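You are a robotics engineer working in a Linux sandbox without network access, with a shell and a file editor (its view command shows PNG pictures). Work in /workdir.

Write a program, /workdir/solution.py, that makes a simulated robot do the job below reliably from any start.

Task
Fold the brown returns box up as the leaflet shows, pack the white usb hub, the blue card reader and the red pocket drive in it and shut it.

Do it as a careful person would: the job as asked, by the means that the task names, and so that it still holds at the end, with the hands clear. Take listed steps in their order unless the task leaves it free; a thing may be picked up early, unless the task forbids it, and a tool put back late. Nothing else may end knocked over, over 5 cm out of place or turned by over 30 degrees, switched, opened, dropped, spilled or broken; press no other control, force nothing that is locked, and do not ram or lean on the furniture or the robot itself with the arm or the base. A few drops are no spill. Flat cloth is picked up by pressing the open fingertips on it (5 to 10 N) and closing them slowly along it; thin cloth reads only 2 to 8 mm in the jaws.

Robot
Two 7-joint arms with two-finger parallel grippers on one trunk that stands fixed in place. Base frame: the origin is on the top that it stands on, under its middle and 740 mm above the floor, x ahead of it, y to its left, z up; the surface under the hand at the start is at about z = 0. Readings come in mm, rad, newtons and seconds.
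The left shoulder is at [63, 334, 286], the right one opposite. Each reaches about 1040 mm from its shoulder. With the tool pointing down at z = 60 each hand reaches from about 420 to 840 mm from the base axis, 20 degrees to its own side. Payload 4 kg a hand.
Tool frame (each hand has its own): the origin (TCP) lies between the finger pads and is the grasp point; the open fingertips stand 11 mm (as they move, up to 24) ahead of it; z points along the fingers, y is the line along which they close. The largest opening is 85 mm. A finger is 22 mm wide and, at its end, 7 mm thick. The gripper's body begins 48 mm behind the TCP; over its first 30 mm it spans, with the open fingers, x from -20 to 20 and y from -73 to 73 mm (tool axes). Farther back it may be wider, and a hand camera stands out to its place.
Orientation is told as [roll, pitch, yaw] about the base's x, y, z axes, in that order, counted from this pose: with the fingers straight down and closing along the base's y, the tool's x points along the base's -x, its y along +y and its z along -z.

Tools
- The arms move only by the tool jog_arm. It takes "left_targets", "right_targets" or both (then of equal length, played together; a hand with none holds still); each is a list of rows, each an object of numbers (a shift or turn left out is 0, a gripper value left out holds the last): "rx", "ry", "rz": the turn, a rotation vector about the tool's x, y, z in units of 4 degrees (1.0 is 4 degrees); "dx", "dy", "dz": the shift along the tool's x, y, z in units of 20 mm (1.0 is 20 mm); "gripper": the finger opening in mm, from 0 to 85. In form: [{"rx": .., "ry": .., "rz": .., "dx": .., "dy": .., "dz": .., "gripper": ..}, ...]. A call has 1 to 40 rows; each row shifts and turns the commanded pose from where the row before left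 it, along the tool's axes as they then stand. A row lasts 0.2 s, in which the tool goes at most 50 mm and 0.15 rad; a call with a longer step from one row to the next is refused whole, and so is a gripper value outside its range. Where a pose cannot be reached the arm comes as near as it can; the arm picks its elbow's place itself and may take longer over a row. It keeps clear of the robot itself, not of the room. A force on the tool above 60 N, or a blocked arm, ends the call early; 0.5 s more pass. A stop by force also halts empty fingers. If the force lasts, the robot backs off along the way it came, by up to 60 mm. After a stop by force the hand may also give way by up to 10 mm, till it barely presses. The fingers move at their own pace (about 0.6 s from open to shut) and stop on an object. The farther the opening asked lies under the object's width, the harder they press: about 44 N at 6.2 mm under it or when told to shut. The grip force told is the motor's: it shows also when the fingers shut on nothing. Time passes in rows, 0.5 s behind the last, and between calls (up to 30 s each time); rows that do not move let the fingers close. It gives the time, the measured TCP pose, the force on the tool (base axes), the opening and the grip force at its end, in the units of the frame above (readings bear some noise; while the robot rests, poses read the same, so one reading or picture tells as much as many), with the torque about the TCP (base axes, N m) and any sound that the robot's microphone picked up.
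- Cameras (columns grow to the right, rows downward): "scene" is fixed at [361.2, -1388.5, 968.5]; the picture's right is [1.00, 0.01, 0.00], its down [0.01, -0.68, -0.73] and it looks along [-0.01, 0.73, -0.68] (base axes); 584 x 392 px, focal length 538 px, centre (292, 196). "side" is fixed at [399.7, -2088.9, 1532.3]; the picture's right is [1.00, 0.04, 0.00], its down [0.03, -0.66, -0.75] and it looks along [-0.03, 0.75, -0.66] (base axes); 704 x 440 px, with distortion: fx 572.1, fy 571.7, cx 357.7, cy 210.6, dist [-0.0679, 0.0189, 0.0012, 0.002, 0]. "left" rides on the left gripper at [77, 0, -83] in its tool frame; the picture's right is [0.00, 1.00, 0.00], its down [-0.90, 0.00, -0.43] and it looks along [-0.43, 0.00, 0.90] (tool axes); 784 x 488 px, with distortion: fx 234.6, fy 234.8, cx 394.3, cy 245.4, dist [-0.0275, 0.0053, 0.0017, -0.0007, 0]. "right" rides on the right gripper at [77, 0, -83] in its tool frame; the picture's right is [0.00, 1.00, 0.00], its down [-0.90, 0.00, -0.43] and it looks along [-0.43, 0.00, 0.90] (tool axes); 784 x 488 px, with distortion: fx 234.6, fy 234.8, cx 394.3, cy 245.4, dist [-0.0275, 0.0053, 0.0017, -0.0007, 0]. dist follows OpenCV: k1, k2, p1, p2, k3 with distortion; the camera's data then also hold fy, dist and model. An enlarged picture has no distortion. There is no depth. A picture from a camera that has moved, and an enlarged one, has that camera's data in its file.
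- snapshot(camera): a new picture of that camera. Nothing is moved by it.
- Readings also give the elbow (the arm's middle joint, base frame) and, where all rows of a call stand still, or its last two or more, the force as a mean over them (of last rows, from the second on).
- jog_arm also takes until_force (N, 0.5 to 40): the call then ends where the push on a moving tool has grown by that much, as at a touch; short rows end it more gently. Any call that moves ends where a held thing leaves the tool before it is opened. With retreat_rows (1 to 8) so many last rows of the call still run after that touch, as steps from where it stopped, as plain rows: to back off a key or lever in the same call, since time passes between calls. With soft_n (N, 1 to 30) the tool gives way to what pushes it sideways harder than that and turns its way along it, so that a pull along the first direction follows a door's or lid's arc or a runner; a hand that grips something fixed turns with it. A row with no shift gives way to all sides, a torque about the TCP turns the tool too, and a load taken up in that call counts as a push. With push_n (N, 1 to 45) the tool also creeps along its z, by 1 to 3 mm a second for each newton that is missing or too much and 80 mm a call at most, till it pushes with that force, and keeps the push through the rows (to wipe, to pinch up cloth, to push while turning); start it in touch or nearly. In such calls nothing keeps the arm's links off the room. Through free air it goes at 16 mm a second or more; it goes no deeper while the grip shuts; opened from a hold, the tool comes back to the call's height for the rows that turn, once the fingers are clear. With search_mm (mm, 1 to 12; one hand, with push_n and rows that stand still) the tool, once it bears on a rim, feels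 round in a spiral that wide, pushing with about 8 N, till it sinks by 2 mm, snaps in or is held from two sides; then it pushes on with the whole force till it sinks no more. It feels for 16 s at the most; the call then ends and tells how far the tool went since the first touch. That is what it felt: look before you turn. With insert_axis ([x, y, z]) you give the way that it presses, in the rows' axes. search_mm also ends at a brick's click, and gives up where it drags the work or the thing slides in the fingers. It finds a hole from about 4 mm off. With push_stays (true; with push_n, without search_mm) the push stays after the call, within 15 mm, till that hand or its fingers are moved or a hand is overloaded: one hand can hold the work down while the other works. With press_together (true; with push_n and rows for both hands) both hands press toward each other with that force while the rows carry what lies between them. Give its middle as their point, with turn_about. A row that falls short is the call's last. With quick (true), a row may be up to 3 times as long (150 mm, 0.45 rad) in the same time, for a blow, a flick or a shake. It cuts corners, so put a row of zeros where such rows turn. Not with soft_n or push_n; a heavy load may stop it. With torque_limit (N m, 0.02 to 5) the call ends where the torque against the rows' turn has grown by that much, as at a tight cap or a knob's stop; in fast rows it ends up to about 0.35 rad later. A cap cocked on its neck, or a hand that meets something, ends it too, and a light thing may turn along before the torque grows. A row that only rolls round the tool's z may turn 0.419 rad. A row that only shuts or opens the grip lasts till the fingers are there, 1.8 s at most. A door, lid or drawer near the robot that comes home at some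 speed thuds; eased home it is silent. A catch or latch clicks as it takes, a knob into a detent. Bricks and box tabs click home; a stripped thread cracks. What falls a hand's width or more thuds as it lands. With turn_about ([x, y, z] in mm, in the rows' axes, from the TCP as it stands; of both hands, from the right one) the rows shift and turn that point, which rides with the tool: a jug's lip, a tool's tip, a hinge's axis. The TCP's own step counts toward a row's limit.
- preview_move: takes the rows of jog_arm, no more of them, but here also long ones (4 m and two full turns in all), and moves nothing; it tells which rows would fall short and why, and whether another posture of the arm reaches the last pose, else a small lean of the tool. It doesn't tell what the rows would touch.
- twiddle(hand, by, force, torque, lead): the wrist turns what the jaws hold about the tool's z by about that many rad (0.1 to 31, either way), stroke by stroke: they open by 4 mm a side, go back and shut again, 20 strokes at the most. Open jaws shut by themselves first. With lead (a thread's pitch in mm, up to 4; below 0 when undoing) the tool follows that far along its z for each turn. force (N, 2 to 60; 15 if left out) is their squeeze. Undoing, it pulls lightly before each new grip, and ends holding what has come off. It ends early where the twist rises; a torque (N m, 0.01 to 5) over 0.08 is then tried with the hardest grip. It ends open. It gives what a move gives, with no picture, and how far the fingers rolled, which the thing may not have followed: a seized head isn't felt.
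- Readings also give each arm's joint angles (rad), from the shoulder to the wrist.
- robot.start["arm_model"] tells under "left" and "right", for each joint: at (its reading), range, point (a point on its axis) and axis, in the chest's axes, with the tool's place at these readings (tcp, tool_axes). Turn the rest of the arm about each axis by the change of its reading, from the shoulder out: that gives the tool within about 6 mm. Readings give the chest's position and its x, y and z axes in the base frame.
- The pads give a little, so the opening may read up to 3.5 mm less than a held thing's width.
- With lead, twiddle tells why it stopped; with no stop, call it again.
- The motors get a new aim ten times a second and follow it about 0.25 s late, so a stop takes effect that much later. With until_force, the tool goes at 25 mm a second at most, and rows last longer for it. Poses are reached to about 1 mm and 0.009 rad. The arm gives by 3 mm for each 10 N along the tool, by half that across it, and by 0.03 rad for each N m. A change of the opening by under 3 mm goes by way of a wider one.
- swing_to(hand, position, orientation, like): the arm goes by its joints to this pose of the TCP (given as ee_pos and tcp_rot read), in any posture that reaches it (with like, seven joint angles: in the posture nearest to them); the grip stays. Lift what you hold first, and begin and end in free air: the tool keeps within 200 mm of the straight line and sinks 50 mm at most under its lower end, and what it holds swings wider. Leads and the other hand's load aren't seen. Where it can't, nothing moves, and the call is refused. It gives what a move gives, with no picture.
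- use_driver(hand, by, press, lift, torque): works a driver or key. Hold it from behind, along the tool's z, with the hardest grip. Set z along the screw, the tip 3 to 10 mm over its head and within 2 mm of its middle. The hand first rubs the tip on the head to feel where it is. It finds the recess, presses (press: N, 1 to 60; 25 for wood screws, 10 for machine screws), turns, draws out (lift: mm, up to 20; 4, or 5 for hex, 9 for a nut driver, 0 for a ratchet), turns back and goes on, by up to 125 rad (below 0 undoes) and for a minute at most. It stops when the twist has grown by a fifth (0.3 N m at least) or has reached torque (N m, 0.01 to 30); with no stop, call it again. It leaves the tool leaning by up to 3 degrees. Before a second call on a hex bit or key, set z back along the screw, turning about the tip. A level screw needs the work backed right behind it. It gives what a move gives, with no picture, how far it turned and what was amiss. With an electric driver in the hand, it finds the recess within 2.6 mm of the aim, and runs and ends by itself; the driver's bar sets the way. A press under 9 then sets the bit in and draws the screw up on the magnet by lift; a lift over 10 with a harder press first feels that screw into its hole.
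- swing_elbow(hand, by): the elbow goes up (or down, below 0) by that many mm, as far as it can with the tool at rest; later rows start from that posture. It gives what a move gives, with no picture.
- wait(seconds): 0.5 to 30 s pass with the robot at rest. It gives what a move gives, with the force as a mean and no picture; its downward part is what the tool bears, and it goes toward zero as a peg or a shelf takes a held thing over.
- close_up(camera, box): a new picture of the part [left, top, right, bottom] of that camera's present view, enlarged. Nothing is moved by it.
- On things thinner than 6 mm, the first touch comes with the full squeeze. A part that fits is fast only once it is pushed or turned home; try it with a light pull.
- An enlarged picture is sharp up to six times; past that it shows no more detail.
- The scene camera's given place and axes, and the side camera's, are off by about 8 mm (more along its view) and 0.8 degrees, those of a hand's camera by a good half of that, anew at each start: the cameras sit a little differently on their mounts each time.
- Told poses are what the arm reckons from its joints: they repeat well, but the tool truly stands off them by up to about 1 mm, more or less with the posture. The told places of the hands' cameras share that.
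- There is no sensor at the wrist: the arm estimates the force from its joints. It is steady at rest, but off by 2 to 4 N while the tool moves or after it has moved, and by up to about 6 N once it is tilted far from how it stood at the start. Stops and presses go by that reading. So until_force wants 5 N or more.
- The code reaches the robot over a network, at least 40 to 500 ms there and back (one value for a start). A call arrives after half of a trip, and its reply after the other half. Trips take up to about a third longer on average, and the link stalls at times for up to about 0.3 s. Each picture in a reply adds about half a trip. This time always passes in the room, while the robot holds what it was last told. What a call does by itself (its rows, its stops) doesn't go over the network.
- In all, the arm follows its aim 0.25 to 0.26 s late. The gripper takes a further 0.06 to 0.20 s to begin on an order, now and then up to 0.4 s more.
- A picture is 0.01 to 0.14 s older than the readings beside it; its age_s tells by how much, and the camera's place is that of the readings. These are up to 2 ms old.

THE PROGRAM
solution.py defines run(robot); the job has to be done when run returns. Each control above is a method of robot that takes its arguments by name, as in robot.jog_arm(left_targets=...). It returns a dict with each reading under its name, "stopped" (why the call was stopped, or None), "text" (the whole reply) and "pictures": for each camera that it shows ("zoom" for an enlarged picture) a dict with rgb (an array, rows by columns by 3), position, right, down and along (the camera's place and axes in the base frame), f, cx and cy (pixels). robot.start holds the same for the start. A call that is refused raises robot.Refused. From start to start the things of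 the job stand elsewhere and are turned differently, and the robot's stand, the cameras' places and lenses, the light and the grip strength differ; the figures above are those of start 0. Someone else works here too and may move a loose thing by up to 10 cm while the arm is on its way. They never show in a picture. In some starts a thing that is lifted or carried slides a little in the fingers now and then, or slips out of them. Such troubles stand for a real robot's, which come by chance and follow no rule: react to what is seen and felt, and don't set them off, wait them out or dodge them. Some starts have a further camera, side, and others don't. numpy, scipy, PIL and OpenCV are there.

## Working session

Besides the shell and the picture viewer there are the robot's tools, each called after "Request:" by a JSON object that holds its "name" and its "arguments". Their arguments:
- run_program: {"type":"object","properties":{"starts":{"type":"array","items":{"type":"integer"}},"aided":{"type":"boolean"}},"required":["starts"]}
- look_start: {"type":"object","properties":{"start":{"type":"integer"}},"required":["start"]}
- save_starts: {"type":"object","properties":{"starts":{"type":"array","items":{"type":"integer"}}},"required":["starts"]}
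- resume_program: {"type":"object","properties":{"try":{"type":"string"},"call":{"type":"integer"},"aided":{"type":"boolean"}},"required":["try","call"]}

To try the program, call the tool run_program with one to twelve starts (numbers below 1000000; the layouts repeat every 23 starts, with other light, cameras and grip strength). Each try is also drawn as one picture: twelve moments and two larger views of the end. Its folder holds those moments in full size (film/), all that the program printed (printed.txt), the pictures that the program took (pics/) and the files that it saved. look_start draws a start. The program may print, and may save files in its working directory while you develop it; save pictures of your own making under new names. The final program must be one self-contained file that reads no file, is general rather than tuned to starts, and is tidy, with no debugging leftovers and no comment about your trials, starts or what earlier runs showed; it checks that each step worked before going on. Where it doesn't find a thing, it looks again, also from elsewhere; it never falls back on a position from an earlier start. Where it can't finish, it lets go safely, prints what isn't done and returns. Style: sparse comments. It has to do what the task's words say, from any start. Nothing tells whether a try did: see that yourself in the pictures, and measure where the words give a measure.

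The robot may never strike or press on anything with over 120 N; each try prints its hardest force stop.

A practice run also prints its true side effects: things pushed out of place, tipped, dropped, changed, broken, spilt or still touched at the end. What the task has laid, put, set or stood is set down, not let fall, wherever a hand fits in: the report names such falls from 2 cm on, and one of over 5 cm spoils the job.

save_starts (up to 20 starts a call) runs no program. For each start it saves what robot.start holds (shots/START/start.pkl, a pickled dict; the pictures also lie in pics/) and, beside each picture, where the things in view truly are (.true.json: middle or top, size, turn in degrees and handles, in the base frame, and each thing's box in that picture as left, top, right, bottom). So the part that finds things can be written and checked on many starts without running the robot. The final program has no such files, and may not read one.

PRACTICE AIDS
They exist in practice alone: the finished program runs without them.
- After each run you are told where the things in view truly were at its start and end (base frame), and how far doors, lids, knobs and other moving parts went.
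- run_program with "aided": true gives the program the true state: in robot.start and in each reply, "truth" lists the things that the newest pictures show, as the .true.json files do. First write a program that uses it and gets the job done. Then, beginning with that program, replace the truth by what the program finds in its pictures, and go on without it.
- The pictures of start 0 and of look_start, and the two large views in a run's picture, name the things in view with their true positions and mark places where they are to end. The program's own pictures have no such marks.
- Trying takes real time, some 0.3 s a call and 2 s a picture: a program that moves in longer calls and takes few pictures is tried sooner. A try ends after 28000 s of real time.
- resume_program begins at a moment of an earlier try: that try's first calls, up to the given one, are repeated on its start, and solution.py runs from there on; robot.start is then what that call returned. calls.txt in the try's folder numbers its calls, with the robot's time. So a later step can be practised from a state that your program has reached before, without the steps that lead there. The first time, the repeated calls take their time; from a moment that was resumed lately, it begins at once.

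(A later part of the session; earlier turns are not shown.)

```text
truly, at the start (base frame, mm): brown returns box middle [266.0, -412.0, 2.0], turned 58.0 degrees; white usb hub middle [490.0, -617.0, 9.0], turned -76.0 degrees; brown returns box inside top [265.0, -412.0, 3.0], turned 58.0 degrees; blue card reader middle [400.0, -687.0, 9.0], turned -31.0 degrees; red pocket drive middle [584.0, -559.0, 8.0], turned -35.0 degrees; box leaflet middle [464.0, -161.0, 133.0], turned -41.0 degrees; brown returns box inner wall middle [408.0, -502.0, 2.0], turned to -0.0 degrees (shut 90.0, open 0.0); brown returns box wall top middle [383.0, -486.0, 2.0], turned to -0.0 degrees (shut 90.0, open 0.0); brown returns box front wall middle [358.0, -470.0, 2.0], turned to -0.0 degrees (shut 90.0, open 0.0); brown returns box left front ear middle [292.0, -574.0, 2.0], turned to -0.0 degrees (shut 90.0, open 0.0); brown returns box right front ear middle [423.0, -366.0, 2.0], turned to -0.0 degrees (shut 90.0, open 0.0); brown returns box left side middle [201.0, -517.0, 2.0], turned to 0.0 degrees (shut 90.0, open 0.0); brown returns box right side middle [332.0, -308.0, 2.0], turned to 0.0 degrees (shut 90.0, open 0.0); brown returns box back wall middle [175.0, -355.0, 2.0], turned to -0.0 degrees (shut 90.0, open 0.0)
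truly, at the end (base frame, mm): brown returns box middle [295.0, -332.0, 2.0], turned -150.0 degrees; white usb hub middle [310.0, -383.0, 12.0], turned 27.0 degrees; brown returns box inside top [296.0, -333.0, 3.0], turned -150.0 degrees; blue card reader middle [245.0, -351.0, 12.0], turned 29.0 degrees; red pocket drive middle [328.0, -306.0, 11.0], turned 28.0 degrees; brown returns box lid flap middle [320.0, -375.0, 196.0], turned to 56.5 degrees (shut 90.0, open 0.0); brown returns box left lid wing middle [412.0, -349.0, 114.0], turned to 88.1 degrees (shut 90.0, open 0.0); brown returns box wall top middle [257.0, -264.0, 55.0], turned to 85.2 degrees (shut 90.0, open 0.0); brown returns box left front ear middle [315.0, -231.0, 28.0], turned to 89.6 degrees (shut 90.0, open 0.0); brown returns box lid middle [341.0, -412.0, 117.0], turned to 54.6 degrees (shut 90.0, open 0.0); box leaflet middle [472.0, -152.0, 133.0], turned -43.0 degrees; brown returns box inner wall middle [259.0, -267.0, 29.0], turned to 94.0 degrees (shut 90.0, open 0.0); brown returns box front wall middle [255.0, -261.0, 28.0], turned to 89.5 degrees (shut 90.0, open 0.0); brown returns box left side middle [379.0, -284.0, 28.0], turned to 89.9 degrees (shut 90.0, open 0.0); brown returns box right lid wing middle [251.0, -440.0, 114.0], turned to 88.1 degrees (shut 90.0, open 0.0); brown returns box right front ear middle [198.0, -297.0, 28.0], turned to 89.6 degrees (shut 90.0, open 0.0)
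truly, parts that move: brown returns box inner wall turns from 90 (shut) to 0 (open) degrees: -0 at the start, -0 to 108.3 on the way, 94 at the end; brown returns box wall top turns from 90 (shut) to 0 (open) degrees: -0 at the start, -0 to 98.7 on the way, 85.2 at the end; brown returns box front wall turns from 90 (shut) to 0 (open) degrees: -0 at the start, -0.1 to 91.9 on the way, 89.5 at the end; brown returns box left front ear turns from 90 (shut) to 0 (open) degrees: -0 at the start, -26.3 to 145 on the way, 89.6 at the end; brown returns box right front ear turns from 90 (shut) to 0 (open) degrees: -0 at the start, -25.4 to 145.4 on the way, 89.6 at the end; brown returns box left side turns from 90 (shut) to 0 (open) degrees: 0 at the start, 0 to 145.6 on the way, 89.9 at the end; brown returns box right side turns from 90 (shut) to 0 (open) degrees: 0 at the start, 0 to 145.3 on the way, 89.9 at the end; brown returns box back wall turns from 90 (shut) to 0 (open) degrees: -0 at the start, -1.3 to 90.5 on the way, 51.8 at the end
r tip [-0.6 21.3 92.9] F [-0.4  1.6  6.6] op 81.3 
#599 t1710 r3540   ! stopped in row 7 (right hand): the held thing left the tool; the commanded pose is now the 
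#600 t1711 r3541     (-112, 80) l tip [  -2.9 -121.9   74.3] F [ 2.6 -2.4 -0.9] op 0.0 
#601 t1714 r3547     (-60, 74) l tip [ -3.3 -72.3  63.5] F [ 2.3 -4.3 -5.4] op 0.0 
#602 t1717 r3551     pressed r tip [-0.6 19.4 86.7] F [ 0.2  3.7 10.1] op 40.3 
#603 t1719 r3554     (-54, 69) l tip [ -2.8 -66.4  62.7] F [ 2.2 -8.2  0.3] op 0.0 
#604 t1722 r3559     (-95, 72) l tip [  -2.7 -105.6   65.9] F [ 2.7 -2.  -1. ] op 0.0 
#605 t1724 r3563     shut r tip [-0.8 17.6 77.1] F [-0.1 -0.3 11.4] op 40.3 
#606 t1726 r3568     shut r tip [-0.9 17.9 76.8] F [-0.1 -0.2 11.2] op 40.3 
#607 t1729 r3572     shut r tip [-0.8 18.2 76. ] F [-0.1  0.4 11.4] op 40.3 
#613 t1744 r3599   look err[2.0 -3.0 -0.5] (np.int64(91), np.int64(2)) back 51/73 lid 46/46 flap 53/54 ear-- 84/90 ear-+ 83/89 ear++ 82/89 | true (294 -329 -150.0) rim=84 side-=91 wing+=89 wing-=92 flap=54
#613 t1744 r3599 == step 13 lid place (289 -332 -150.9)
#613 t1744 r3600 team 33.2 right 3 [   4.9 -106.    48.6] [-2.9  5.3 -8. ]
#617 t1750 r3608   glance l err[1.0 1.6 -0.4] held err[2.0 -3.0 -0.5] (np.int64(88), np.int64(4))
#618 t1750 r3610   glance r err[1.9 -0.7 -0.7] held err[2.0 -3.0 -0.5] (np.int64(79), np.int64(0))
#620 t1755 r3615   glance r err[1.9 -0.4 -0.6] held err[1.0 0.0 -0.5] (np.int64(79), np.int64(0))
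#621 t1763 r3629     hooked r tip [ 0.2 17.4 82.6] F [-0.5  0.1  0.9] op 45.1 
#622 t1765 r3633     (-112, 80) l tip [  -1.6 -123.7   74.8] F [ 0.8 -2.1 -0.3] op 0.0 
#623 t1769 r3640     (-60, 74) l tip [ -2.1 -73.9  64.1] F [ 2.2 -5.7 -6.2] op 0.0 
#624 t1771 r3643     pressed r tip [-0.5 19.7 87.2] F [-0.7  3.8 10.2] op 40.0 
#625 t1773 r3646     (-54, 69) l tip [ -2.4 -68.2  62.7] F [ 3.4 -7.6  0.8] op 0.0 
#626 t1776 r3650     (-95, 72) l tip [  -1.2 -106.3   66.6] F [ 2.7 -2.3 -0.2] op 0.0 
#627 t1778 r3655     shut r tip [ 0.1 16.5 64.2] F [-2.2 -2.7  9.6] op 40.0 
#628 t1781 r3658     shut r tip [-0.1 16.7 63.6] F [-0.5 -2.6 10.4] op 40.0 
#629 t1783 r3662     shut r tip [-0.2 16.7 63.3] F [-0.5 -1.2 11.8] op 40.0 
#635 t1798 r3690   hunt ['red pocket drive']
#655 t1880 r3801   hunted err[-2.5 -2.2 1.0]
#655 t1880 r3801   look err[1.3 -1.6 -0.4] (np.int64(67), np.int64(0)) back 51/52 lid 56/55 flap 53/56 ear-- 84/90 | true (295 -332 -150.0) inner=94 back=52 lid=55 wing-=88 flap=56
#655 t1880 r3801 FAILED the lid is not folded

start 237: the program ran to its end; ended at 1562 s after 577 calls; force stops 0; side effects: none; picture: runs/062_start237/film.png
truly, at the start (base frame, mm): brown returns box middle [317.0, -439.0, 2.0], turned 58.0 degrees; white usb hub middle [454.0, -693.0, 9.0], turned 10.0 degrees; brown returns box inside top [315.0, -438.0, 3.0], turned 58.0 degrees; blue card reader middle [569.0, -571.0, 9.0], turned -89.0 degrees; red pocket drive middle [588.0, -451.0, 8.0], turned 118.0 degrees; brown returns box left front ear middle [342.0, -600.0, 2.0], turned to -0.0 degrees (shut 90.0, open 0.0); box leaflet middle [497.0, -110.0, 133.0], turned -42.0 degrees; brown returns box inner wall middle [458.0, -528.0, 2.0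], turned to -0.0 degrees (shut 90.0, open 0.0); brown returns box wall top middle [434.0, -513.0, 2.0], turned to -0.0 degrees (shut 90.0, open 0.0); brown returns box front wall middle [408.0, -497.0, 2.0], turned to -0.0 degrees (shut 90.0, open 0.0); brown returns box left side middle [251.0, -543.0, 2.0], turned to 0.0 degrees (shut 90.0, open 0.0); brown returns box right front ear middle [473.0, -392.0, 2.0], turned to -0.0 degrees (shut 90.0, open 0.0); brown returns box left back ear middle [160.0, -485.0, 2.0], turned to 0.0 degrees (shut 90.0, open 0.0); brown returns box right side middle [383.0, -335.0, 2.0], turned to 0.0 degrees (shut 90.0, open 0.0); brown returns box back wall middle [225.0, -381.0, 2.0], turned to -0.0 degrees (shut 90.0, open 0.0)
truly, at the end (base frame, mm): brown returns box middle [359.0, -315.0, 2.0], turned -173.0 degrees; white usb hub middle [371.0, -356.0, 12.0], turned -177.0 degrees; brown returns box inside top [359.0, -317.0, 3.0], turned -173.0 degrees; blue card reader middle [311.0, -315.0, 12.0], turned -173.0 degrees; red pocket drive middle [392.0, -299.0, 11.0], turned -177.0 degrees; brown returns box lid flap middle [365.0, -365.0, 196.0], turned to 57.6 degrees (shut 90.0, open 0.0); brown returns box right lid wing middle [277.0, -398.0, 114.0], turned to 89.2 degrees (shut 90.0, open 0.0); brown returns box lid middle [371.0, -407.0, 117.0], turned to 54.5 degrees (shut 90.0, open 0.0); brown returns box wall top middle [349.0, -238.0, 55.0], turned to 83.9 degrees (shut 90.0, open 0.0); brown returns box left lid wing middle [460.0, -375.0, 114.0], turned to 88.9 degrees (shut 90.0, open 0.0); brown returns box inner wall middle [350.0, -241.0, 29.0], turned to 95.3 degrees (shut 90.0, open 0.0); brown returns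 box front wall middle [349.0, -234.0, 28.0], turned to 89.5 degrees (shut 90.0, open 0.0); brown returns box right front ear middle [283.0, -246.0, 28.0], turned to 89.6 degrees (shut 90.0, open 0.0); brown returns box right side middle [263.0, -328.0, 28.0], turned to 89.4 degrees (shut 90.0, open 0.0); brown returns box left front ear middle [417.0, -229.0, 28.0], turned to 89.6 degrees (shut 90.0, open 0.0); brown returns box right back ear middle [302.0, -403.0, 28.0], turned to 86.9 degrees (shut 90.0, open 0.0)
truly, parts that move: brown returns box left front ear turns from 90 (shut) to 0 (open) degrees: -0 at the start, -20.1 to 145.4 on the way, 89.6 at the end; brown returns box inner wall turns from 90 (shut) to 0 (open) degrees: -0 at the start, -0 to 108.6 on the way, 95.3 at the end; brown returns box wall top turns from 90 (shut) to 0 (open) degrees: -0 at the start, -0.1 to 98.7 on the way, 83.9 at the end; brown returns box front wall turns from 90 (shut) to 0 (open) degrees: -0 at the start, -0 to 91.3 on the way, 89.5 at the end; brown returns box left side turns from 90 (shut) to 0 (open) degrees: 0 at the start, 0 to 143.4 on the way, 89.1 at the end; brown returns box right front ear turns from 90 (shut) to 0 (open) degrees: -0 at the start, -26.4 to 144.5 on the way, 89.6 at the end; brown returns box left back ear turns from 90 (shut) to 0 (open) degrees: 0 at the start, -20.1 to 145.8 on the way, 86.7 at the end; brown returns box right side turns from 90 (shut) to 0 (open) degrees: 0 at the start, 0 to 145.7 on the way, 89.4 at the end

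#530 t1437 r3187     pressed r tip [-0.2 19.1 85.8] F [1.1 2.9 8.9] op 40.8 
#531 t1439 r3190     (-54, 69) l tip [ -1.5 -66.2  60.6] F [-1.5 -4.2 -3.1] op 0.0 
#532 t1442 r3196     (-95, 72) l tip [  -0.9 -105.9   66.4] F [ 0.6 -3.2 -1.2] op 0.0 
#533 t1444 r3200     shut r tip [-0.4 17.  77.6] F [ 1.   0.2 11.1] op 40.8 
#534 t1446 r3205     shut r tip [-0.6 17.4 77.3] F [ 1.4  0.4 11.3] op 40.8 
#535 t1449 r3209     shut r tip [-0.6 17.5 77.1] F [ 1.7  1.4 11.8] op 40.8 
#541 t1463 r3237   look err[-0.1 -10.0 0.0] (np.int64(155), np.int64(12)) back 57/72 lid 41/45 flap 62/58 ear-+ 82/89 | true (357 -311 -173.0) inner=96 rim=83 side+=90 flap=58
#541 t1463 r3237 == step 13 lid place (354 -313 -172.8)
#541 t1463 r3237 team 33.2 right 3 [   4.9 -106.    48.6] [-2.9  5.3 -8. ]
#545 t1484 r3260   glance NO l held err[-0.1 -10.0 0.0] (np.int64(39), np.int64(55))
Trouble: the box is not where it was
#551 t1494 r3274   look err[0.1 -4.5 -0.1] (np.int64(153), np.int64(0)) back 54/72 ear-+ 82/89 | true (357 -311 -173.0) 
#551 t1494 r3274 == step 13 lid place (354 -313 -172.8)
#551 t1494 r3274 team 31.2 right 3 [   4.9 -106.    48.6] [-2.9  5.3 -8. ]
#556 t1503 r3285   glance l err[2.6 2.2 0.0] held err[0.1 -4.5 -0.1] (np.int64(85), np.int64(5))
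#557 t1503 r3288   glance r err[-2.0 -1.2 -0.0] held err[0.1 -4.5 -0.1] (np.int64(93), np.int64(11))
#559 t1507 r3293   glance r err[-3.3 -0.3 -0.1] held err[-0.9 -0.5 -0.1] (np.int64(92), np.int64(11))
#560 t1516 r3308     hooked r tip [-0.3 16.7 81.8] F [0.7 0.9 2.9] op 40.0 
#561 t1518 r3312     (-112, 80) l tip [  -2.3 -124.2   75.2] F [ 0.2 -1.2  0.6] op 0.0 
#562 t1522 r3319     (-60, 74) l tip [ -2.3 -75.   64.2] F [-0.2 -4.3 -3.9] op 0.0 
#563 t1524 r3324     pressed r tip [-0.8 19.1 85.9] F [ 0.4  4.5 10.3] op 40.8 
#564 t1526 r3327     (-54, 69) l tip [ -2.4 -71.   62.2] F [ 0.8 -8.7  1.4] op 0.0 
#565 t1528 r3333     (-95, 72) l tip [  -1.1 -107.5   66.1] F [-1.5 -2.3  0. ] op 0.0 
#566 t1531 r3338     shut r tip [ 0.2 16.4 64.8] F [-0.5 -2.2  7.5] op 40.0 
#567 t1533 r3342     shut r tip [-0.1 16.3 63.7] F [ 0.7 -2.  11.3] op 40.5 
#568 t1535 r3346     shut r tip [-0.2 16.3 63.2] F [ 0.1 -2.1 12.2] op 40.5 
#574 t1550 r3371   hunt ['red pocket drive']
#577 t1561 r3384   hunted err[1.3 -2.1 1.2]
#577 t1561 r3384   look err[-0.6 -8.0 0.4] (np.int64(118), np.int64(2)) back 56/52 lid 52/54 flap 58/58 wing+ 96/89 | true (359 -315 -173.0) back=52 wing+=89 lid=54 wing-=89
#577 t1561 r3384 FAILED the lid is not folded

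start 238: the program ran to its end; ended at 2412 s after 856 calls; force stops 0; side effects: none; picture: runs/062_start238/film.png
truly, at the start (base frame, mm): brown returns box middle [166.0, 127.0, 2.0], turned 3.0 degrees; white usb hub middle [63.0, -221.0, 9.0], turned 40.0 degrees; brown returns box inside top [166.0, 129.0, 3.0], turned 3.0 degrees; blue card reader middle [254.0, -170.0, 9.0], turned 6.0 degrees; red pocket drive middle [420.0, -66.0, 8.0], turned -102.0 degrees; box leaflet middle [459.0, 229.0, 133.0], turned -72.0 degrees; brown returns box right side middle [289.0, 133.0, 2.0], turned to 0.0 degrees (shut 90.0, open 0.0); brown returns box right front ear middle [294.0, 25.0, 2.0], turned to -0.0 degrees (shut 90.0, open 0.0); brown returns box right back ear middle [284.0, 240.0, 2.0], turned to 0.0 degrees (shut 90.0, open 0.0); brown returns box right lid wing middle [268.0, 347.0, 2.0], turned to 0.0 degrees (shut 90.0, open 0.0); brown returns box front wall middle [171.0, 19.0, 2.0], turned to -0.0 degrees (shut 90.0, open 0.0); brown returns box wall top middle [173.0, -11.0, 2.0], turned to -0.0 degrees (shut 90.0, open 0.0); brown returns box back wall middle [161.0, 235.0, 2.0], turned to -0.0 degrees (shut 90.0, open 0.0); brown returns box inner wall middle [174.0, -41.0, 2.0], turned to -0.0 degrees (shut 90.0, open 0.0)
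truly, at the end (base frame, mm): brown returns box middle [459.0, -233.0, 2.0], turned -7.0 degrees; white usb hub middle [350.0, -436.0, 9.0], turned 0.0 degrees; brown returns box inside top [459.0, -231.0, 3.0], turned -7.0 degrees; blue card reader middle [586.0, -178.0, 9.0], turned 83.0 degrees; red pocket drive middle [580.0, -259.0, 8.0], turned -97.0 degrees; brown returns box lid flap middle [482.0, -35.0, 181.0], turned to 65.2 degrees (shut 90.0, open 0.0); brown returns box left lid wing middle [385.0, -72.0, 114.0], turned to 90.0 degrees (shut 90.0, open 0.0); box leaflet middle [459.0, 229.0, 133.0], turned -72.0 degrees; brown returns box lid middle [478.0, -68.0, 100.0], turned to 12.3 degrees (shut 90.0, open 0.0); brown returns box right lid wing middle [568.0, -94.0, 114.0], turned to 90.5 degrees (shut 90.0, open 0.0); brown returns box left back ear middle [401.0, -145.0, 29.0], turned to 85.4 degrees (shut 90.0, open 0.0); brown returns box left side middle [362.0, -221.0, 28.0], turned to 88.8 degrees (shut 90.0, open 0.0); brown returns box wall top middle [450.0, -311.0, 55.0], turned to 83.0 degrees (shut 90.0, open 0.0); brown returns box back wall middle [471.0, -132.0, 19.0], turned to 42.2 degrees (shut 90.0, open 0.0); brown returns box right back ear middle [536.0, -161.0, 29.0], turned to 85.2 degrees (shut 90.0, open 0.0); brown returns box left front ear middle [382.0, -302.0, 29.0], turned to 89.6 degrees (shut 90.0, open 0.0)
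truly, parts that move: brown returns box right side turns from 90 (shut) to 0 (open) degrees: 0 at the start, 0 to 146.6 on the way, 88.7 at the end; brown returns box right front ear turns from 90 (shut) to 0 (open) degrees: -0 at the start, -27.9 to 145 on the way, 89.9 at the end; brown returns box right back ear turns from 90 (shut) to 0 (open) degrees: 0 at the start, -27.9 to 145 on the way, 85.2 at the end; brown returns box right lid wing turns from 90 (shut) to 0 (open) degrees: 0 at the start, 0 to 152.9 on the way, 90.5 at the end; brown returns box front wall turns from 90 (shut) to 0 (open) degrees: -0 at the start, -0.3 to 91.6 on the way, 89.5 at the end; brown returns box wall top turns from 90 (shut) to 0 (open) degrees: -0 at the start, -0.3 to 98.6 on the way, 83 at the end; brown returns box back wall turns from 90 (shut) to 0 (open) degrees: -0 at the start, -1.4 to 61.6 on the way, 42.2 at the end; brown returns box inner wall turns from 90 (shut) to 0 (open) degrees: -0 at the start, -0 to 108.4 on the way, 96.2 at the end
spot red True err[1.6 0.6 -0.3] (np.int64(23), np.int64(0))
#804 t2257 r4594     clasp r tip [123.6 -10.3   3.1] F [-2.2  0.1  0.7] op 53.1 
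#806 t2261 r4606   glance NO r held err[-62.6 45.3 82.5] (np.int64(0), np.int64(60))
Trouble: the box is not where it was
#809 t2272 r4628     down 0 None r tip [124.4  -9.6   3.2] F [1.1 1.1 3.4] op 53.1 
#812 t2275 r4635   spot red True err[2.0 1.9 -1.7] (np.int64(25), np.int64(0))
#815 t2282 r4643   look err[0.9 0.8 -0.5] (np.int64(143), np.int64(2)) rim 77/83 ear-- 83/90 ear+- 83/90 | true (454 -226 -8.0) 
#815 t2282 r4656 transfer red pocket drive right [ 575.2 -253.2] [ 505.3 -395.6]
#818 t2300 r4672   spot red True err[1.2 1.7 -0.0] (np.int64(22), np.int64(0))
#821 t2310 r4688     clasp r tip [123.7  -9.3   6.9] F [-0.3  0.8  0.5] op 53.1 
#823 t2314 r4699   glance NO r held err[-57.1 47.8 80.5] (np.int64(2), np.int64(65))
Trouble: the box is not where it was
#826 t2324 r4716     down 0 stopped in row 17 (right hand): the forc r tip [123.7  -8.6  23.5] F [0.2 1.6 2.4] op 53.1 
#829 t2331 r4728     down 7 stopped in row 20 (right hand): the forc r tip [124.6 -15.1   6.9] F [0.  1.1 0.6] op 53.1 
#832 t2334 r4733   spot red True err[1.0 1.6 -0.3] (np.int64(21), np.int64(0))
#835 t2340 r4741   look err[1.0 0.9 -0.4] (np.int64(152), np.int64(0)) rim 77/83 ear-- 83/90 ear+- 83/90 | true (456 -234 -7.0) 
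#835 t2340 r4753 transfer red pocket drive right [ 577.9 -259.3] [ 505.3 -395.6]
#838 t2357 r4771   spot red True err[1.1 1.6 -0.2] (np.int64(20), np.int64(0))
#841 t2367 r4784     clasp r tip [123.2 -30.1   7. ] F [-1.8  1.   1.3] op 53.1 
#843 t2371 r4795   glance NO r held err[-55.0 38.9 82.6] (np.int64(2), np.int64(68))
Trouble: the box is not where it was
#846 t2381 r4813     down 0 stopped in row 20 (right hand): the forc r tip [123.4 -28.7   7.2] F [-1.4  2.2  2.2] op 53.1 
#849 t2384 r4820   spot red True err[1.6 0.8 0.3] (np.int64(21), np.int64(0))
#852 t2389 r4827   look err[0.8 1.3 -0.1] (np.int64(147), np.int64(6)) rim 77/83 ear-- 83/90 ear+- 83/90 | true (459 -233 -7.0) 
Trouble: no spot for the red pocket drive
#854 t2400 r4848   look err[0.8 1.6 -0.0] (np.int64(148), np.int64(3)) rim 77/83 ear-- 83/90 ear+- 83/90 | true (459 -233 -7.0) 
#854 t2400 r4848 == step 13 lid place (371 -264 15.1)
Trouble: no spot for the blue card reader
#856 t2411 r4868   look err[0.8 1.6 0.0] (np.int64(148), np.int64(1)) rim 76/83 ear-- 82/90 ear+- 83/90 | true (459 -233 -7.0) 
#856 t2411 r4868 FAILED the lid is not folded

start 239: the program ran to its end; ended at 1706 s after 622 calls; force stops 1, the hardest at 60 N; side effects: none; picture: runs/062_start239/film.png
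truly, at the start (base frame, mm): brown returns box middle [91.0, 168.0, 2.0], turned -1.0 degrees; white usb hub middle [32.0, -98.0, 9.0], turned -180.0 degrees; brown returns box inside top [91.0, 170.0, 3.0], turned -1.0 degrees; blue card reader middle [317.0, 6.0, 9.0], turned 72.0 degrees; red pocket drive middle [314.0, -154.0, 8.0], turned -103.0 degrees; box leaflet middle [506.0, 244.0, 133.0], turned -88.0 degrees; brown returns box right front ear middle [213.0, 59.0, 2.0], turned to -0.0 degrees (shut 90.0, open 0.0); brown returns box right lid wing middle [207.0, 381.0, 2.0], turned to 0.0 degrees (shut 90.0, open 0.0); brown returns box right back ear middle [216.0, 274.0, 2.0], turned to 0.0 degrees (shut 90.0, open 0.0); brown returns box right side middle [214.0, 166.0, 2.0], turned to 0.0 degrees (shut 90.0, open 0.0); brown returns box inner wall middle [89.0, 1.0, 2.0], turned to -0.0 degrees (shut 90.0, open 0.0); brown returns box wall top middle [89.0, 30.0, 2.0], turned to -0.0 degrees (shut 90.0, open 0.0); brown returns box front wall middle [90.0, 60.0, 2.0], turned to -0.0 degrees (shut 90.0, open 0.0); brown returns box lid flap middle [96.0, 478.0, 2.0], turned to 0.0 degrees (shut 90.0, open 0.0); brown returns box lid middle [94.0, 379.0, 2.0], turned to 0.0 degrees (shut 90.0, open 0.0)
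truly, at the end (base frame, mm): brown returns box middle [457.0, -254.0, 2.0], turned 37.0 degrees; white usb hub middle [425.0, -214.0, 12.0], turned -143.0 degrees; brown returns box inside top [456.0, -252.0, 3.0], turned 37.0 degrees; blue card reader middle [492.0, -233.0, 12.0], turned 37.0 degrees; red pocket drive middle [429.0, -286.0, 11.0], turned -144.0 degrees; brown returns box lid middle [452.0, -248.0, 51.0], turned to 94.7 degrees (shut 90.0, open 0.0); brown returns box wall top middle [503.0, -317.0, 55.0], turned to 80.3 degrees (shut 90.0, open 0.0); brown returns box left lid wing middle [380.0, -305.0, 31.0], turned to 90.1 degrees (shut 90.0, open 0.0); brown returns box left back ear middle [356.0, -231.0, 28.0], turned to 89.7 degrees (shut 90.0, open 0.0); brown returns box back wall middle [407.0, -187.0, 28.0], turned to 87.8 degrees (shut 90.0, open 0.0); brown returns box left side middle [379.0, -311.0, 28.0], turned to 89.7 degrees (shut 90.0, open 0.0); brown returns box inner wall middle [501.0, -314.0, 30.0], turned to 98.9 degrees (shut 90.0, open 0.0); brown returns box lid flap middle [498.0, -310.0, 26.0], turned to 85.1 degrees (shut 90.0, open 0.0); brown returns box left front ear middle [449.0, -357.0, 28.0], turned to 89.6 degrees (shut 90.0, open 0.0); brown returns box front wall middle [505.0, -319.0, 28.0], turned to 89.6 degrees (shut 90.0, open 0.0); brown returns box right lid wing middle [527.0, -196.0, 31.0], turned to 91.3 degrees (shut 90.0, open 0.0)
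truly, parts that move: brown returns box right front ear turns from 90 (shut) to 0 (open) degrees: -0 at the start, -25.1 to 144.8 on the way, 89.6 at the end; brown returns box right lid wing turns from 90 (shut) to 0 (open) degrees: 0 at the start, 0 to 154.3 on the way, 91.3 at the end; brown returns box right back ear turns from 90 (shut) to 0 (open) degrees: 0 at the start, -25.1 to 145.3 on the way, 89.7 at the end; brown returns box right side turns from 90 (shut) to 0 (open) degrees: 0 at the start, 0 to 145.2 on the way, 89.7 at the end; brown returns box inner wall turns from 90 (shut) to 0 (open) degrees: -0 at the start, -0 to 110 on the way, 98.9 at the end; brown returns box wall top turns from 90 (shut) to 0 (open) degrees: -0 at the start, -0.3 to 90.9 on the way, 80.3 at the end; brown returns box front wall turns from 90 (shut) to 0 (open) degrees: -0 at the start, -0 to 93.3 on the way, 89.6 at the end; brown returns box lid flap turns from 90 (shut) to 0 (open) degrees: 0 at the start, 0 to 129.8 on the way, 85.1 at the end
r[-0.8 0.0 -0.2] (np.int64(39), np.int64(0))
#556 t1513 r3396     clasp r tip [-189.4  -52.3    7. ] F [-1.8  2.2  2.8] op 41.9 
#558 t1520 r3405   glance r err[-2.9 0.7 0.0] held err[-1.4 -0.5 0.3] (np.int64(35), np.int64(1))
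#560 t1526 r3413     down 0 stopped in row 20 (right hand): the forc r tip [45.4 -3.4  9.7] F [-0.6  1.8  6.3] op 41.9 
#563 t1529 r3418   spot blue True err[-4.2 -0.4 -0.4] (np.int64(24), np.int64(0))
#563 t1529 r3418 transfer white usb hub right [ 537.5 -370.6] [ 424.  -212.2]
#566 t1535 r3424   spot white True err[-3.0 -0.4 0.3] (np.int64(44), np.int64(0))
#569 t1540 r3429     clasp r tip [  -2.3 -145.     2.3] F [-0.2  1.8  4. ] op 32.0 
#571 t1544 r3435   glance r err[-2.5 0.9 0.4] held err[-1.4 -0.5 0.3] (np.int64(71), np.int64(1))
#573 t1551 r3443     down 0 stopped in row 20 (right hand): the forc r tip [ 1.  50.4  5.4] F [-2.   2.8  4.2] op 32.0 
#576 t1554 r3448   spot white True err[-1.6 0.8 -0.1] (np.int64(44), np.int64(0))
#579 t1560 r3455   look err[-1.3 0.6 0.3] (np.int64(218), np.int64(0)) ear-- 82/90 | true (455 -252 36.0) 
#579 t1560 r3455 team 26.8 left 3 [  -4.9 -106.    48.6] [ 2.9  5.3 -8. ]
#585 t1581 r3471   glance r err[-1.4 0.4 0.2] held err[-1.3 0.6 0.3] (np.int64(94), np.int64(0))
#586 t1581 r3473   glance l err[2.6 -2.8 0.9] held err[-1.3 0.6 0.3] (np.int64(76), np.int64(9))
#588 t1586 r3477   glance l err[2.5 -3.2 0.0] held err[-1.3 -0.4 -0.7] (np.int64(75), np.int64(9))
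#589 t1594 r3490     hooked l tip [-0.5 17.8 82.3] F [0.2 3.5 0.2] op 40.0 
#590 t1596 r3494     (-112, 80) r tip [   1.3 -121.6   75.3] F [-0.5  2.4  1.6] op 0.0 
#591 t1600 r3501     (-60, 74) r tip [  1.4 -69.5  68.2] F [-1.7  0.5 -3.1] op 0.0 
#592 t1602 r3505     pressed l tip [-0.1 16.6 78.9] F [-0.4  3.4  9.2] op 40.0 
#593 t1604 r3508     (-54, 69) r tip [  1.1 -64.3  63.1] F [ 1.3 -0.8 -0.7] op 0.0 
#594 t1607 r3513     (-95, 72) r tip [   0.4 -104.6   66.3] F [-1.6  3.3  0.4] op 0.0 
#595 t1609 r3518     shut l tip [ 0.  14.9 57.1] F [ 0.5  2.4 12.2] op 40.3 
#596 t1612 r3522     shut l tip [ 0.  14.9 57.1] F [ 0.5  2.1 12.2] op 40.3 
#597 t1614 r3526     shut l tip [ 0.1 14.8 57.1] F [ 0.6  2.2 12.1] op 40.3 
#603 t1629 r3549   hunt ['white usb hub']
#622 t1705 r3637   hunted err[5.3 294.3 55.4]
#622 t1705 r3637   look err[0.3 -0.3 -0.4] (np.int64(103), np.int64(1)) back 88/88 lid 93/95 flap 86/85 ear-- 82/90 ear-+ 83/90 ear++ 82/90 | true (457 -254 37.0) ear++=90 side+=90 flap=85 lid=95 back=88 ear-+=90
#622 t1705 r3637 DONE

start 240: the program ran to its end; ended at 246 s after 67 calls; force stops 0; side effects: none; picture: runs/062_start240/film.png
truly, at the start (base frame, mm): brown returns box middle [90.0, 153.0, 2.0], turned 7.0 degrees; white usb hub middle [77.0, -205.0, 9.0], turned -117.0 degrees; brown returns box inside top [90.0, 154.0, 3.0], turned 7.0 degrees; blue card reader middle [348.0, -153.0, 9.0], turned -114.0 degrees; red pocket drive middle [274.0, -63.0, 8.0], turned -2.0 degrees; box leaflet middle [470.0, 228.0, 133.0], turned -76.0 degrees; brown returns box right side middle [212.0, 167.0, 2.0], turned to 0.0 degrees (shut 90.0, open 0.0); brown returns box right front ear middle [225.0, 61.0, 2.0], turned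 to -0.0 degrees (shut 90.0, open 0.0); brown returns box right back ear middle [199.0, 274.0, 2.0], turned to 0.0 degrees (shut 90.0, open 0.0)
truly, at the end (base frame, mm): brown returns box middle [90.0, 153.0, 2.0], turned 7.0 degrees; white usb hub middle [40.0, -271.0, 9.0], turned -117.0 degrees; brown returns box inside top [90.0, 154.0, 3.0], turned 7.0 degrees; blue card reader middle [494.0, -391.0, 9.0], turned 179.0 degrees; red pocket drive middle [541.0, -168.0, 8.0], turned -90.0 degrees; brown returns box inner wall middle [110.0, -14.0, 2.0], turned to -0.0 degrees (shut 90.0, open 0.0); brown returns box wall top middle [106.0, 15.0, 2.0], turned to -0.0 degrees (shut 90.0, open 0.0); brown returns box front wall middle [103.0, 45.0, 2.0], turned to -0.0 degrees (shut 90.0, open 0.0); brown returns box left front ear middle [-19.0, 31.0, 2.0], turned to -0.0 degrees (shut 90.0, open 0.0); brown returns box left side middle [-32.0, 138.0, 2.0], turned to 0.0 degrees (shut 90.0, open 0.0); brown returns box back wall middle [77.0, 260.0, 2.0], turned to -0.0 degrees (shut 90.0, open 0.0); brown returns box left back ear middle [-45.0, 245.0, 2.0], turned to 0.0 degrees (shut 90.0, open 0.0); brown returns box right front ear middle [225.0, 61.0, 2.0], turned to -0.0 degrees (shut 90.0, open 0.0); brown returns box lid middle [64.0, 362.0, 2.0], turned to 0.0 degrees (shut 90.0, open 0.0); brown returns box left lid wing middle [-48.0, 352.0, 2.0], turned to 0.0 degrees (shut 90.0, open 0.0); brown returns box right side middle [212.0, 167.0, 2.0], turned to 0.0 degrees (shut 90.0, open 0.0)
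truly, parts that move: brown returns box right side turns from 90 (shut) to 0 (open) degrees: 0 at the start, 0 to 0 on the way, 0 at the end; brown returns box right front ear turns from 90 (shut) to 0 (open) degrees: -0 at the start, -0 to -0 on the way, -0 at the end; brown returns box right back ear turns from 90 (shut) to 0 (open) degrees: 0 at the start, 0 to 0 on the way, 0 at the end; brown returns box back wall turns from 90 (shut) to 0 (open) degrees: -0 at the start, -0 to -0 on the way, -0 at the end; brown returns box right lid wing turns from 90 (shut) to 0 (open) degrees: 0 at the start, 0 to 0 on the way, 0 at the end; brown returns box lid turns from 90 (shut) to 0 (open) degrees: 0 at the start, 0 to 0 on the way, 0 at the end; brown returns box front wall turns from 90 (shut) to 0 (open) degrees: -0 at the start, -0 to -0 on the way, -0 at the end; brown returns box left back ear turns from 90 (shut) to 0 (open) degrees: 0 at the start, 0 to 0 on the way, 0 at the end
able (291 201 0.1) [350.2 647.9] wall (array([1., 0.]), np.float64(651.5182220997831)) leaflet err[1.1 4.1 0.5] err[-1.0 1.4 0.4] err[-1.5 1.4 -1.1] err[-1.5 -3.0 2.1]
#24 t64 r1083 plan (294 -132 22.6) (402 -268 30.1)
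#24 t64 r1083 == step 0 side+ place (294 -132 22.6)
#24 t64 r1121 transfer red pocket drive right [273.  -61.6] [ 541.4 -166.1]
#27 t99 r1151   spot red True err[-0.2 1.4 0.3] (np.int64(48), np.int64(0))
#30 t104 r1157     clasp r tip [ 156.7 -235.1    2.6] F [-0.3 -1.6 -0.7] op 49.9 
#32 t110 r1169   glance r err[-3.6 3.0 -0.0] held err[-1.1 -0.1 -0.1] (np.int64(15), np.int64(0))
#34 t113 r1173     down 0 stopped in row 9 (right hand): the force r tip [ 411.  -370.4    2.5] F [ 0.5 -1.2 -0.9] op 49.9 
#37 t116 r1178   spot red True err[0.8 3.0 0.1] (np.int64(48), np.int64(0))
#37 t116 r1211 transfer blue card reader right [ 346.5 -151.6] [ 501.8 -386.2]
#40 t130 r1227   spot blue True err[1.1 3.4 0.0] (np.int64(40), np.int64(0))
#43 t134 r1233     clasp r tip [ 219.  -333.2    2.3] F [ 0.7 -0.1  1. ] op 41.9 
#45 t140 r1244   glance r err[-1.1 -0.1 -0.1] held err[-1.1 -0.1 -0.1] (np.int64(0), np.int64(0))
#47 t144 r1249     down 0 stopped in row 9 (right hand): the force r tip [ 337.9 -588.3    2.2] F [ 0.7 -0.9  1.3] op 41.9 
#50 t146 r1253   spot blue True err[3.1 2.3 0.3] (np.int64(40), np.int64(0))
#50 t146 r1313 transfer white usb hub right [  75.5 -208. ] [ 201.7 -366.7]
#53 t171 r1337   spot white True err[1.7 4.5 -0.1] (np.int64(44), np.int64(0))
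#56 t176 r1343     clasp r tip [ -56.8 -356.6    9.2] F [ 0.1  2.9 -1.5] op 0.0 
Trouble: the right hand holds 0 mm in place of 32
#59 t182 r1358   look err[-1.2 0.4 -0.1] (np.int64(98), np.int64(1)) | true (90 153 7.0) 
#59 t182 r1358 == step 0 side+ place (294 -132 22.6)
Trouble: no spot for the white usb hub
#61 t198 r1405   look err[-1.0 -0.2 -0.2] (np.int64(95), np.int64(1)) | true (90 153 7.0) 
#61 t198 r1405 == step 0 side+ place (294 -132 22.6)
Trouble: no spot for the white usb hub
#63 t214 r1458   look err[-0.9 -0.2 -0.2] (np.int64(94), np.int64(1)) | true (90 153 7.0) 
#63 t214 r1458 == step 0 side+ place (294 -132 22.6)
Trouble: no spot for the white usb hub
#65 t230 r1512   look err[-0.9 -0.3 -0.1] (np.int64(96), np.int64(1)) | true (90 153 7.0) 
#65 t230 r1512 == step 0 side+ place (294 -132 22.6)
Trouble: no spot for the white usb hub
#67 t246 r1556   look err[-0.9 -0.1 -0.1] (np.int64(93), np.int64(2)) | true (90 153 7.0) 
#67 t246 r1556 FAILED the ('side', 1) is not folded

start 241: the program ran to its end; ended at 1270 s after 452 calls; force stops 1, the hardest at 63 N; side effects: none; picture: runs/062_start241/film.png
truly, at the start (base frame, mm): brown returns box middle [282.0, -450.0, 2.0], turned 64.0 degrees; white usb hub middle [520.0, -627.0, 9.0], turned -24.0 degrees; brown returns box inside top [280.0, -449.0, 3.0], turned 64.0 degrees; blue card reader middle [548.0, -411.0, 9.0], turned -44.0 degrees; red pocket drive middle [660.0, -374.0, 8.0], turned 8.0 degrees; box leaflet middle [498.0, -107.0, 133.0], turned -41.0 degrees; brown returns box inner wall middle [432.0, -525.0, 2.0], turned to -0.0 degrees (shut 90.0, open 0.0); brown returns box wall top middle [405.0, -511.0, 2.0], turned to -0.0 degrees (shut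 90.0, open 0.0); brown returns box front wall middle [379.0, -498.0, 2.0], turned to -0.0 degrees (shut 90.0, open 0.0); brown returns box left front ear middle [323.0, -608.0, 2.0], turned to -0.0 degrees (shut 90.0, open 0.0); brown returns box right front ear middle [433.0, -388.0, 2.0], turned to -0.0 degrees (shut 90.0, open 0.0); brown returns box left side middle [227.0, -560.0, 2.0], turned to 0.0 degrees (shut 90.0, open 0.0); brown returns box right side middle [337.0, -340.0, 2.0], turned to 0.0 degrees (shut 90.0, open 0.0); brown returns box back wall middle [185.0, -402.0, 2.0], turned to -0.0 degrees (shut 90.0, open 0.0); brown returns box left back ear middle [131.0, -512.0, 2.0], turned to 0.0 degrees (shut 90.0, open 0.0); brown returns box right back ear middle [240.0, -292.0, 2.0], turned to 0.0 degrees (shut 90.0, open 0.0)
truly, at the end (base frame, mm): brown returns box middle [435.0, -478.0, 2.0], turned 56.0 degrees; white usb hub middle [725.0, -507.0, 9.0], turned -46.0 degrees; brown returns box inside top [434.0, -477.0, 3.0], turned 56.0 degrees; blue card reader middle [670.0, -677.0, 9.0], turned -136.0 degrees; red pocket drive middle [703.0, -370.0, 8.0], turned 43.0 degrees; brown returns box lid flap middle [179.0, -303.0, 2.0], turned to 0.1 degrees (shut 90.0, open 0.0); brown returns box right lid wing middle [309.0, -281.0, 22.0], turned to 91.9 degrees (shut 90.0, open 0.0); brown returns box lid middle [261.0, -359.0, 2.0], turned to 0.0 degrees (shut 90.0, open 0.0); brown returns box left back ear middle [330.0, -489.0, 30.0], turned to 85.6 degrees (shut 90.0, open 0.0); brown returns box inner wall middle [505.0, -525.0, 56.0], turned to 55.5 degrees (shut 90.0, open 0.0); brown returns box left side middle [380.0, -559.0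, 28.0], turned to 87.1 degrees (shut 90.0, open 0.0); brown returns box right back ear middle [407.0, -376.0, 30.0], turned to 85.7 degrees (shut 90.0, open 0.0); brown returns box left lid wing middle [195.0, -450.0, 2.0], turned to 0.4 degrees (shut 90.0, open 0.0); box leaflet middle [498.0, -107.0, 133.0], turned -41.0 degrees; brown returns box wall top middle [528.0, -540.0, 47.0], turned to 59.5 degrees (shut 90.0, open 0.0); brown returns box left front ear middle [463.0, -580.0, 29.0], turned to 85.3 degrees (shut 90.0, open 0.0)
truly, parts that move: brown returns box inner wall turns from 90 (shut) to 0 (open) degrees: -0 at the start, -0.1 to 104.1 on the way, 55.5 at the end; brown returns box wall top turns from 90 (shut) to 0 (open) degrees: -0 at the start, -0 to 112.2 on the way, 59.5 at the end; brown returns box front wall turns from 90 (shut) to 0 (open) degrees: -0 at the start, -0 to 93 on the way, 89.3 at the end; brown returns box left front ear turns from 90 (shut) to 0 (open) degrees: -0 at the start, -20.4 to 144.4 on the way, 85.3 at the end; brown returns box right front ear turns from 90 (shut) to 0 (open) degrees: -0 at the start, -21.4 to 145.4 on the way, 85.3 at the end; brown returns box left side turns from 90 (shut) to 0 (open) degrees: 0 at the start, 0 to 143.5 on the way, 87.1 at the end; brown returns box right side turns from 90 (shut) to 0 (open) degrees: 0 at the start, 0 to 143.9 on the way, 87.1 at the end; brown returns box back wall turns from 90 (shut) to 0 (open) degrees: -0 at the start, -1 to 3.9 on the way, -0.1 at the end
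reased r tip [ -0.3 -74.4  56.6] F [-0.7  1.6  1.6] op 0.0 
#379 t1038 r2749     rolled r tip [  1.9 -47.6  20.8] F [-0.9  0.4  2.2] op 0.0 
#386 t1058 r2778   look err[0.8 -1.0 -0.2] (np.int64(214), np.int64(0)) front 42/42 rim 42/65 inner 28/3 | true (430 -477 55.0) rim=65
#386 t1058 r2778 == step 8 inner place (451 -482 51.8)
#386 t1058 r2778 team 34.1 right 1 [ -3.8 147.8  28.9] [-2.2 -1.3 -9.7]
#390 t1069 r2792   glance l err[-0.7 -0.0 -0.2] held err[0.8 -1.0 -0.2] (np.int64(112), np.int64(0))
#391 t1069 r2794   glance r err[1.8 -1.0 -0.3] held err[0.8 -1.0 -0.2] (np.int64(200), np.int64(0))
#396 t1077 r2807   glance r err[1.8 -1.7 -0.3] held err[0.8 -2.0 -0.2] (np.int64(200), np.int64(0))
#397 t1080 r2811     pinch r tip [  -0.1 -103.4   57.4] F [ 1.6  1.  -1.5] op 85.0 
#398 t1083 r2817     pinch r tip [ -0.1 -47.9  73. ] F [ 1.  -1.4 -0.3] op 85.0 
#399 t1085 r2822     pinch r tip [  0.1 -66.2  59.6] F [ 0.2  1.6 -0.4] op 40.9 
#400 t1091 r2834   ! stopped in row 25 (right hand): the held thing left the tool; the commanded pose is now th 
#401 t1092 r2837     pinch r tip [  0.7 -70.2  11.5] F [0.5 3.4 4. ] op 26.2 
#402 t1096 r2846     pinch r tip [ -0.3 -78.7  13.4] F [-1.3  4.5  1.9] op 14.7 
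#403 t1099 r2851     pinched r tip [ -0.2 -79.2  13.4] F [-1.   2.7 -0.4] op 13.6 
#409 t1108 r2868     seated r tip [  0.6 -80.8  57.3] F [-0.7  3.7 14.8] op 0.0 
#415 t1118 r2884   look err[0.4 -1.8 -0.2] (np.int64(205), np.int64(0)) front 90/89 rim 81/72 inner 98/102 | true (433 -478 55.0) inner=102 rim=72 front=89 ear--=90 ear+-=90 side-=89 side+=89
#415 t1118 r2884 == step 9 wing+ place (451 -482 51.8)
#415 t1118 r2884 team 31.3 left 2 [-32.2 163.8  28.9] [-1.3  2.2 -9.7]
#420 t1146 r2911   glance r err[0.4 -3.1 -0.1] held err[0.4 -1.8 -0.2] (np.int64(109), np.int64(0))
#421 t1146 r2913   glance l err[-1.5 0.3 -0.1] held err[0.4 -1.8 -0.2] (np.int64(123), np.int64(1))
#426 t1154 r2927   glance l err[-1.2 0.1 -0.1] held err[0.4 -1.8 -0.2] (np.int64(124), np.int64(1))
#430 t1161 r2939     edge 7.5 6.4 l tip [149.2 229.6   0.5] F [9.8 2.5 5.9] op 39.9 
#432 t1172 r2958     angle 133.9 135 l tip [ 80.8 227.4  24.1] F [ 4.2 -0.   2.9] op 40.2 
#433 t1173 r2961     angle 146.8 149 l tip [ 75.5 227.3  18.8] F [ 2.9 -1.2  4.1] op 40.2 
#434 t1174 r2964     angle 155.3 157.0 l tip [ 72.7 227.3  14.7] F [ 1.8 -1.5  4.2] op 40.2 
#435 t1185 r2982     waited l tip [ 72.5 227.3  14.3] F [ 1.7 -2.2  3.6] op 40.2 
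#452 t1270 r3108 FAILED the box is not to be made out
```

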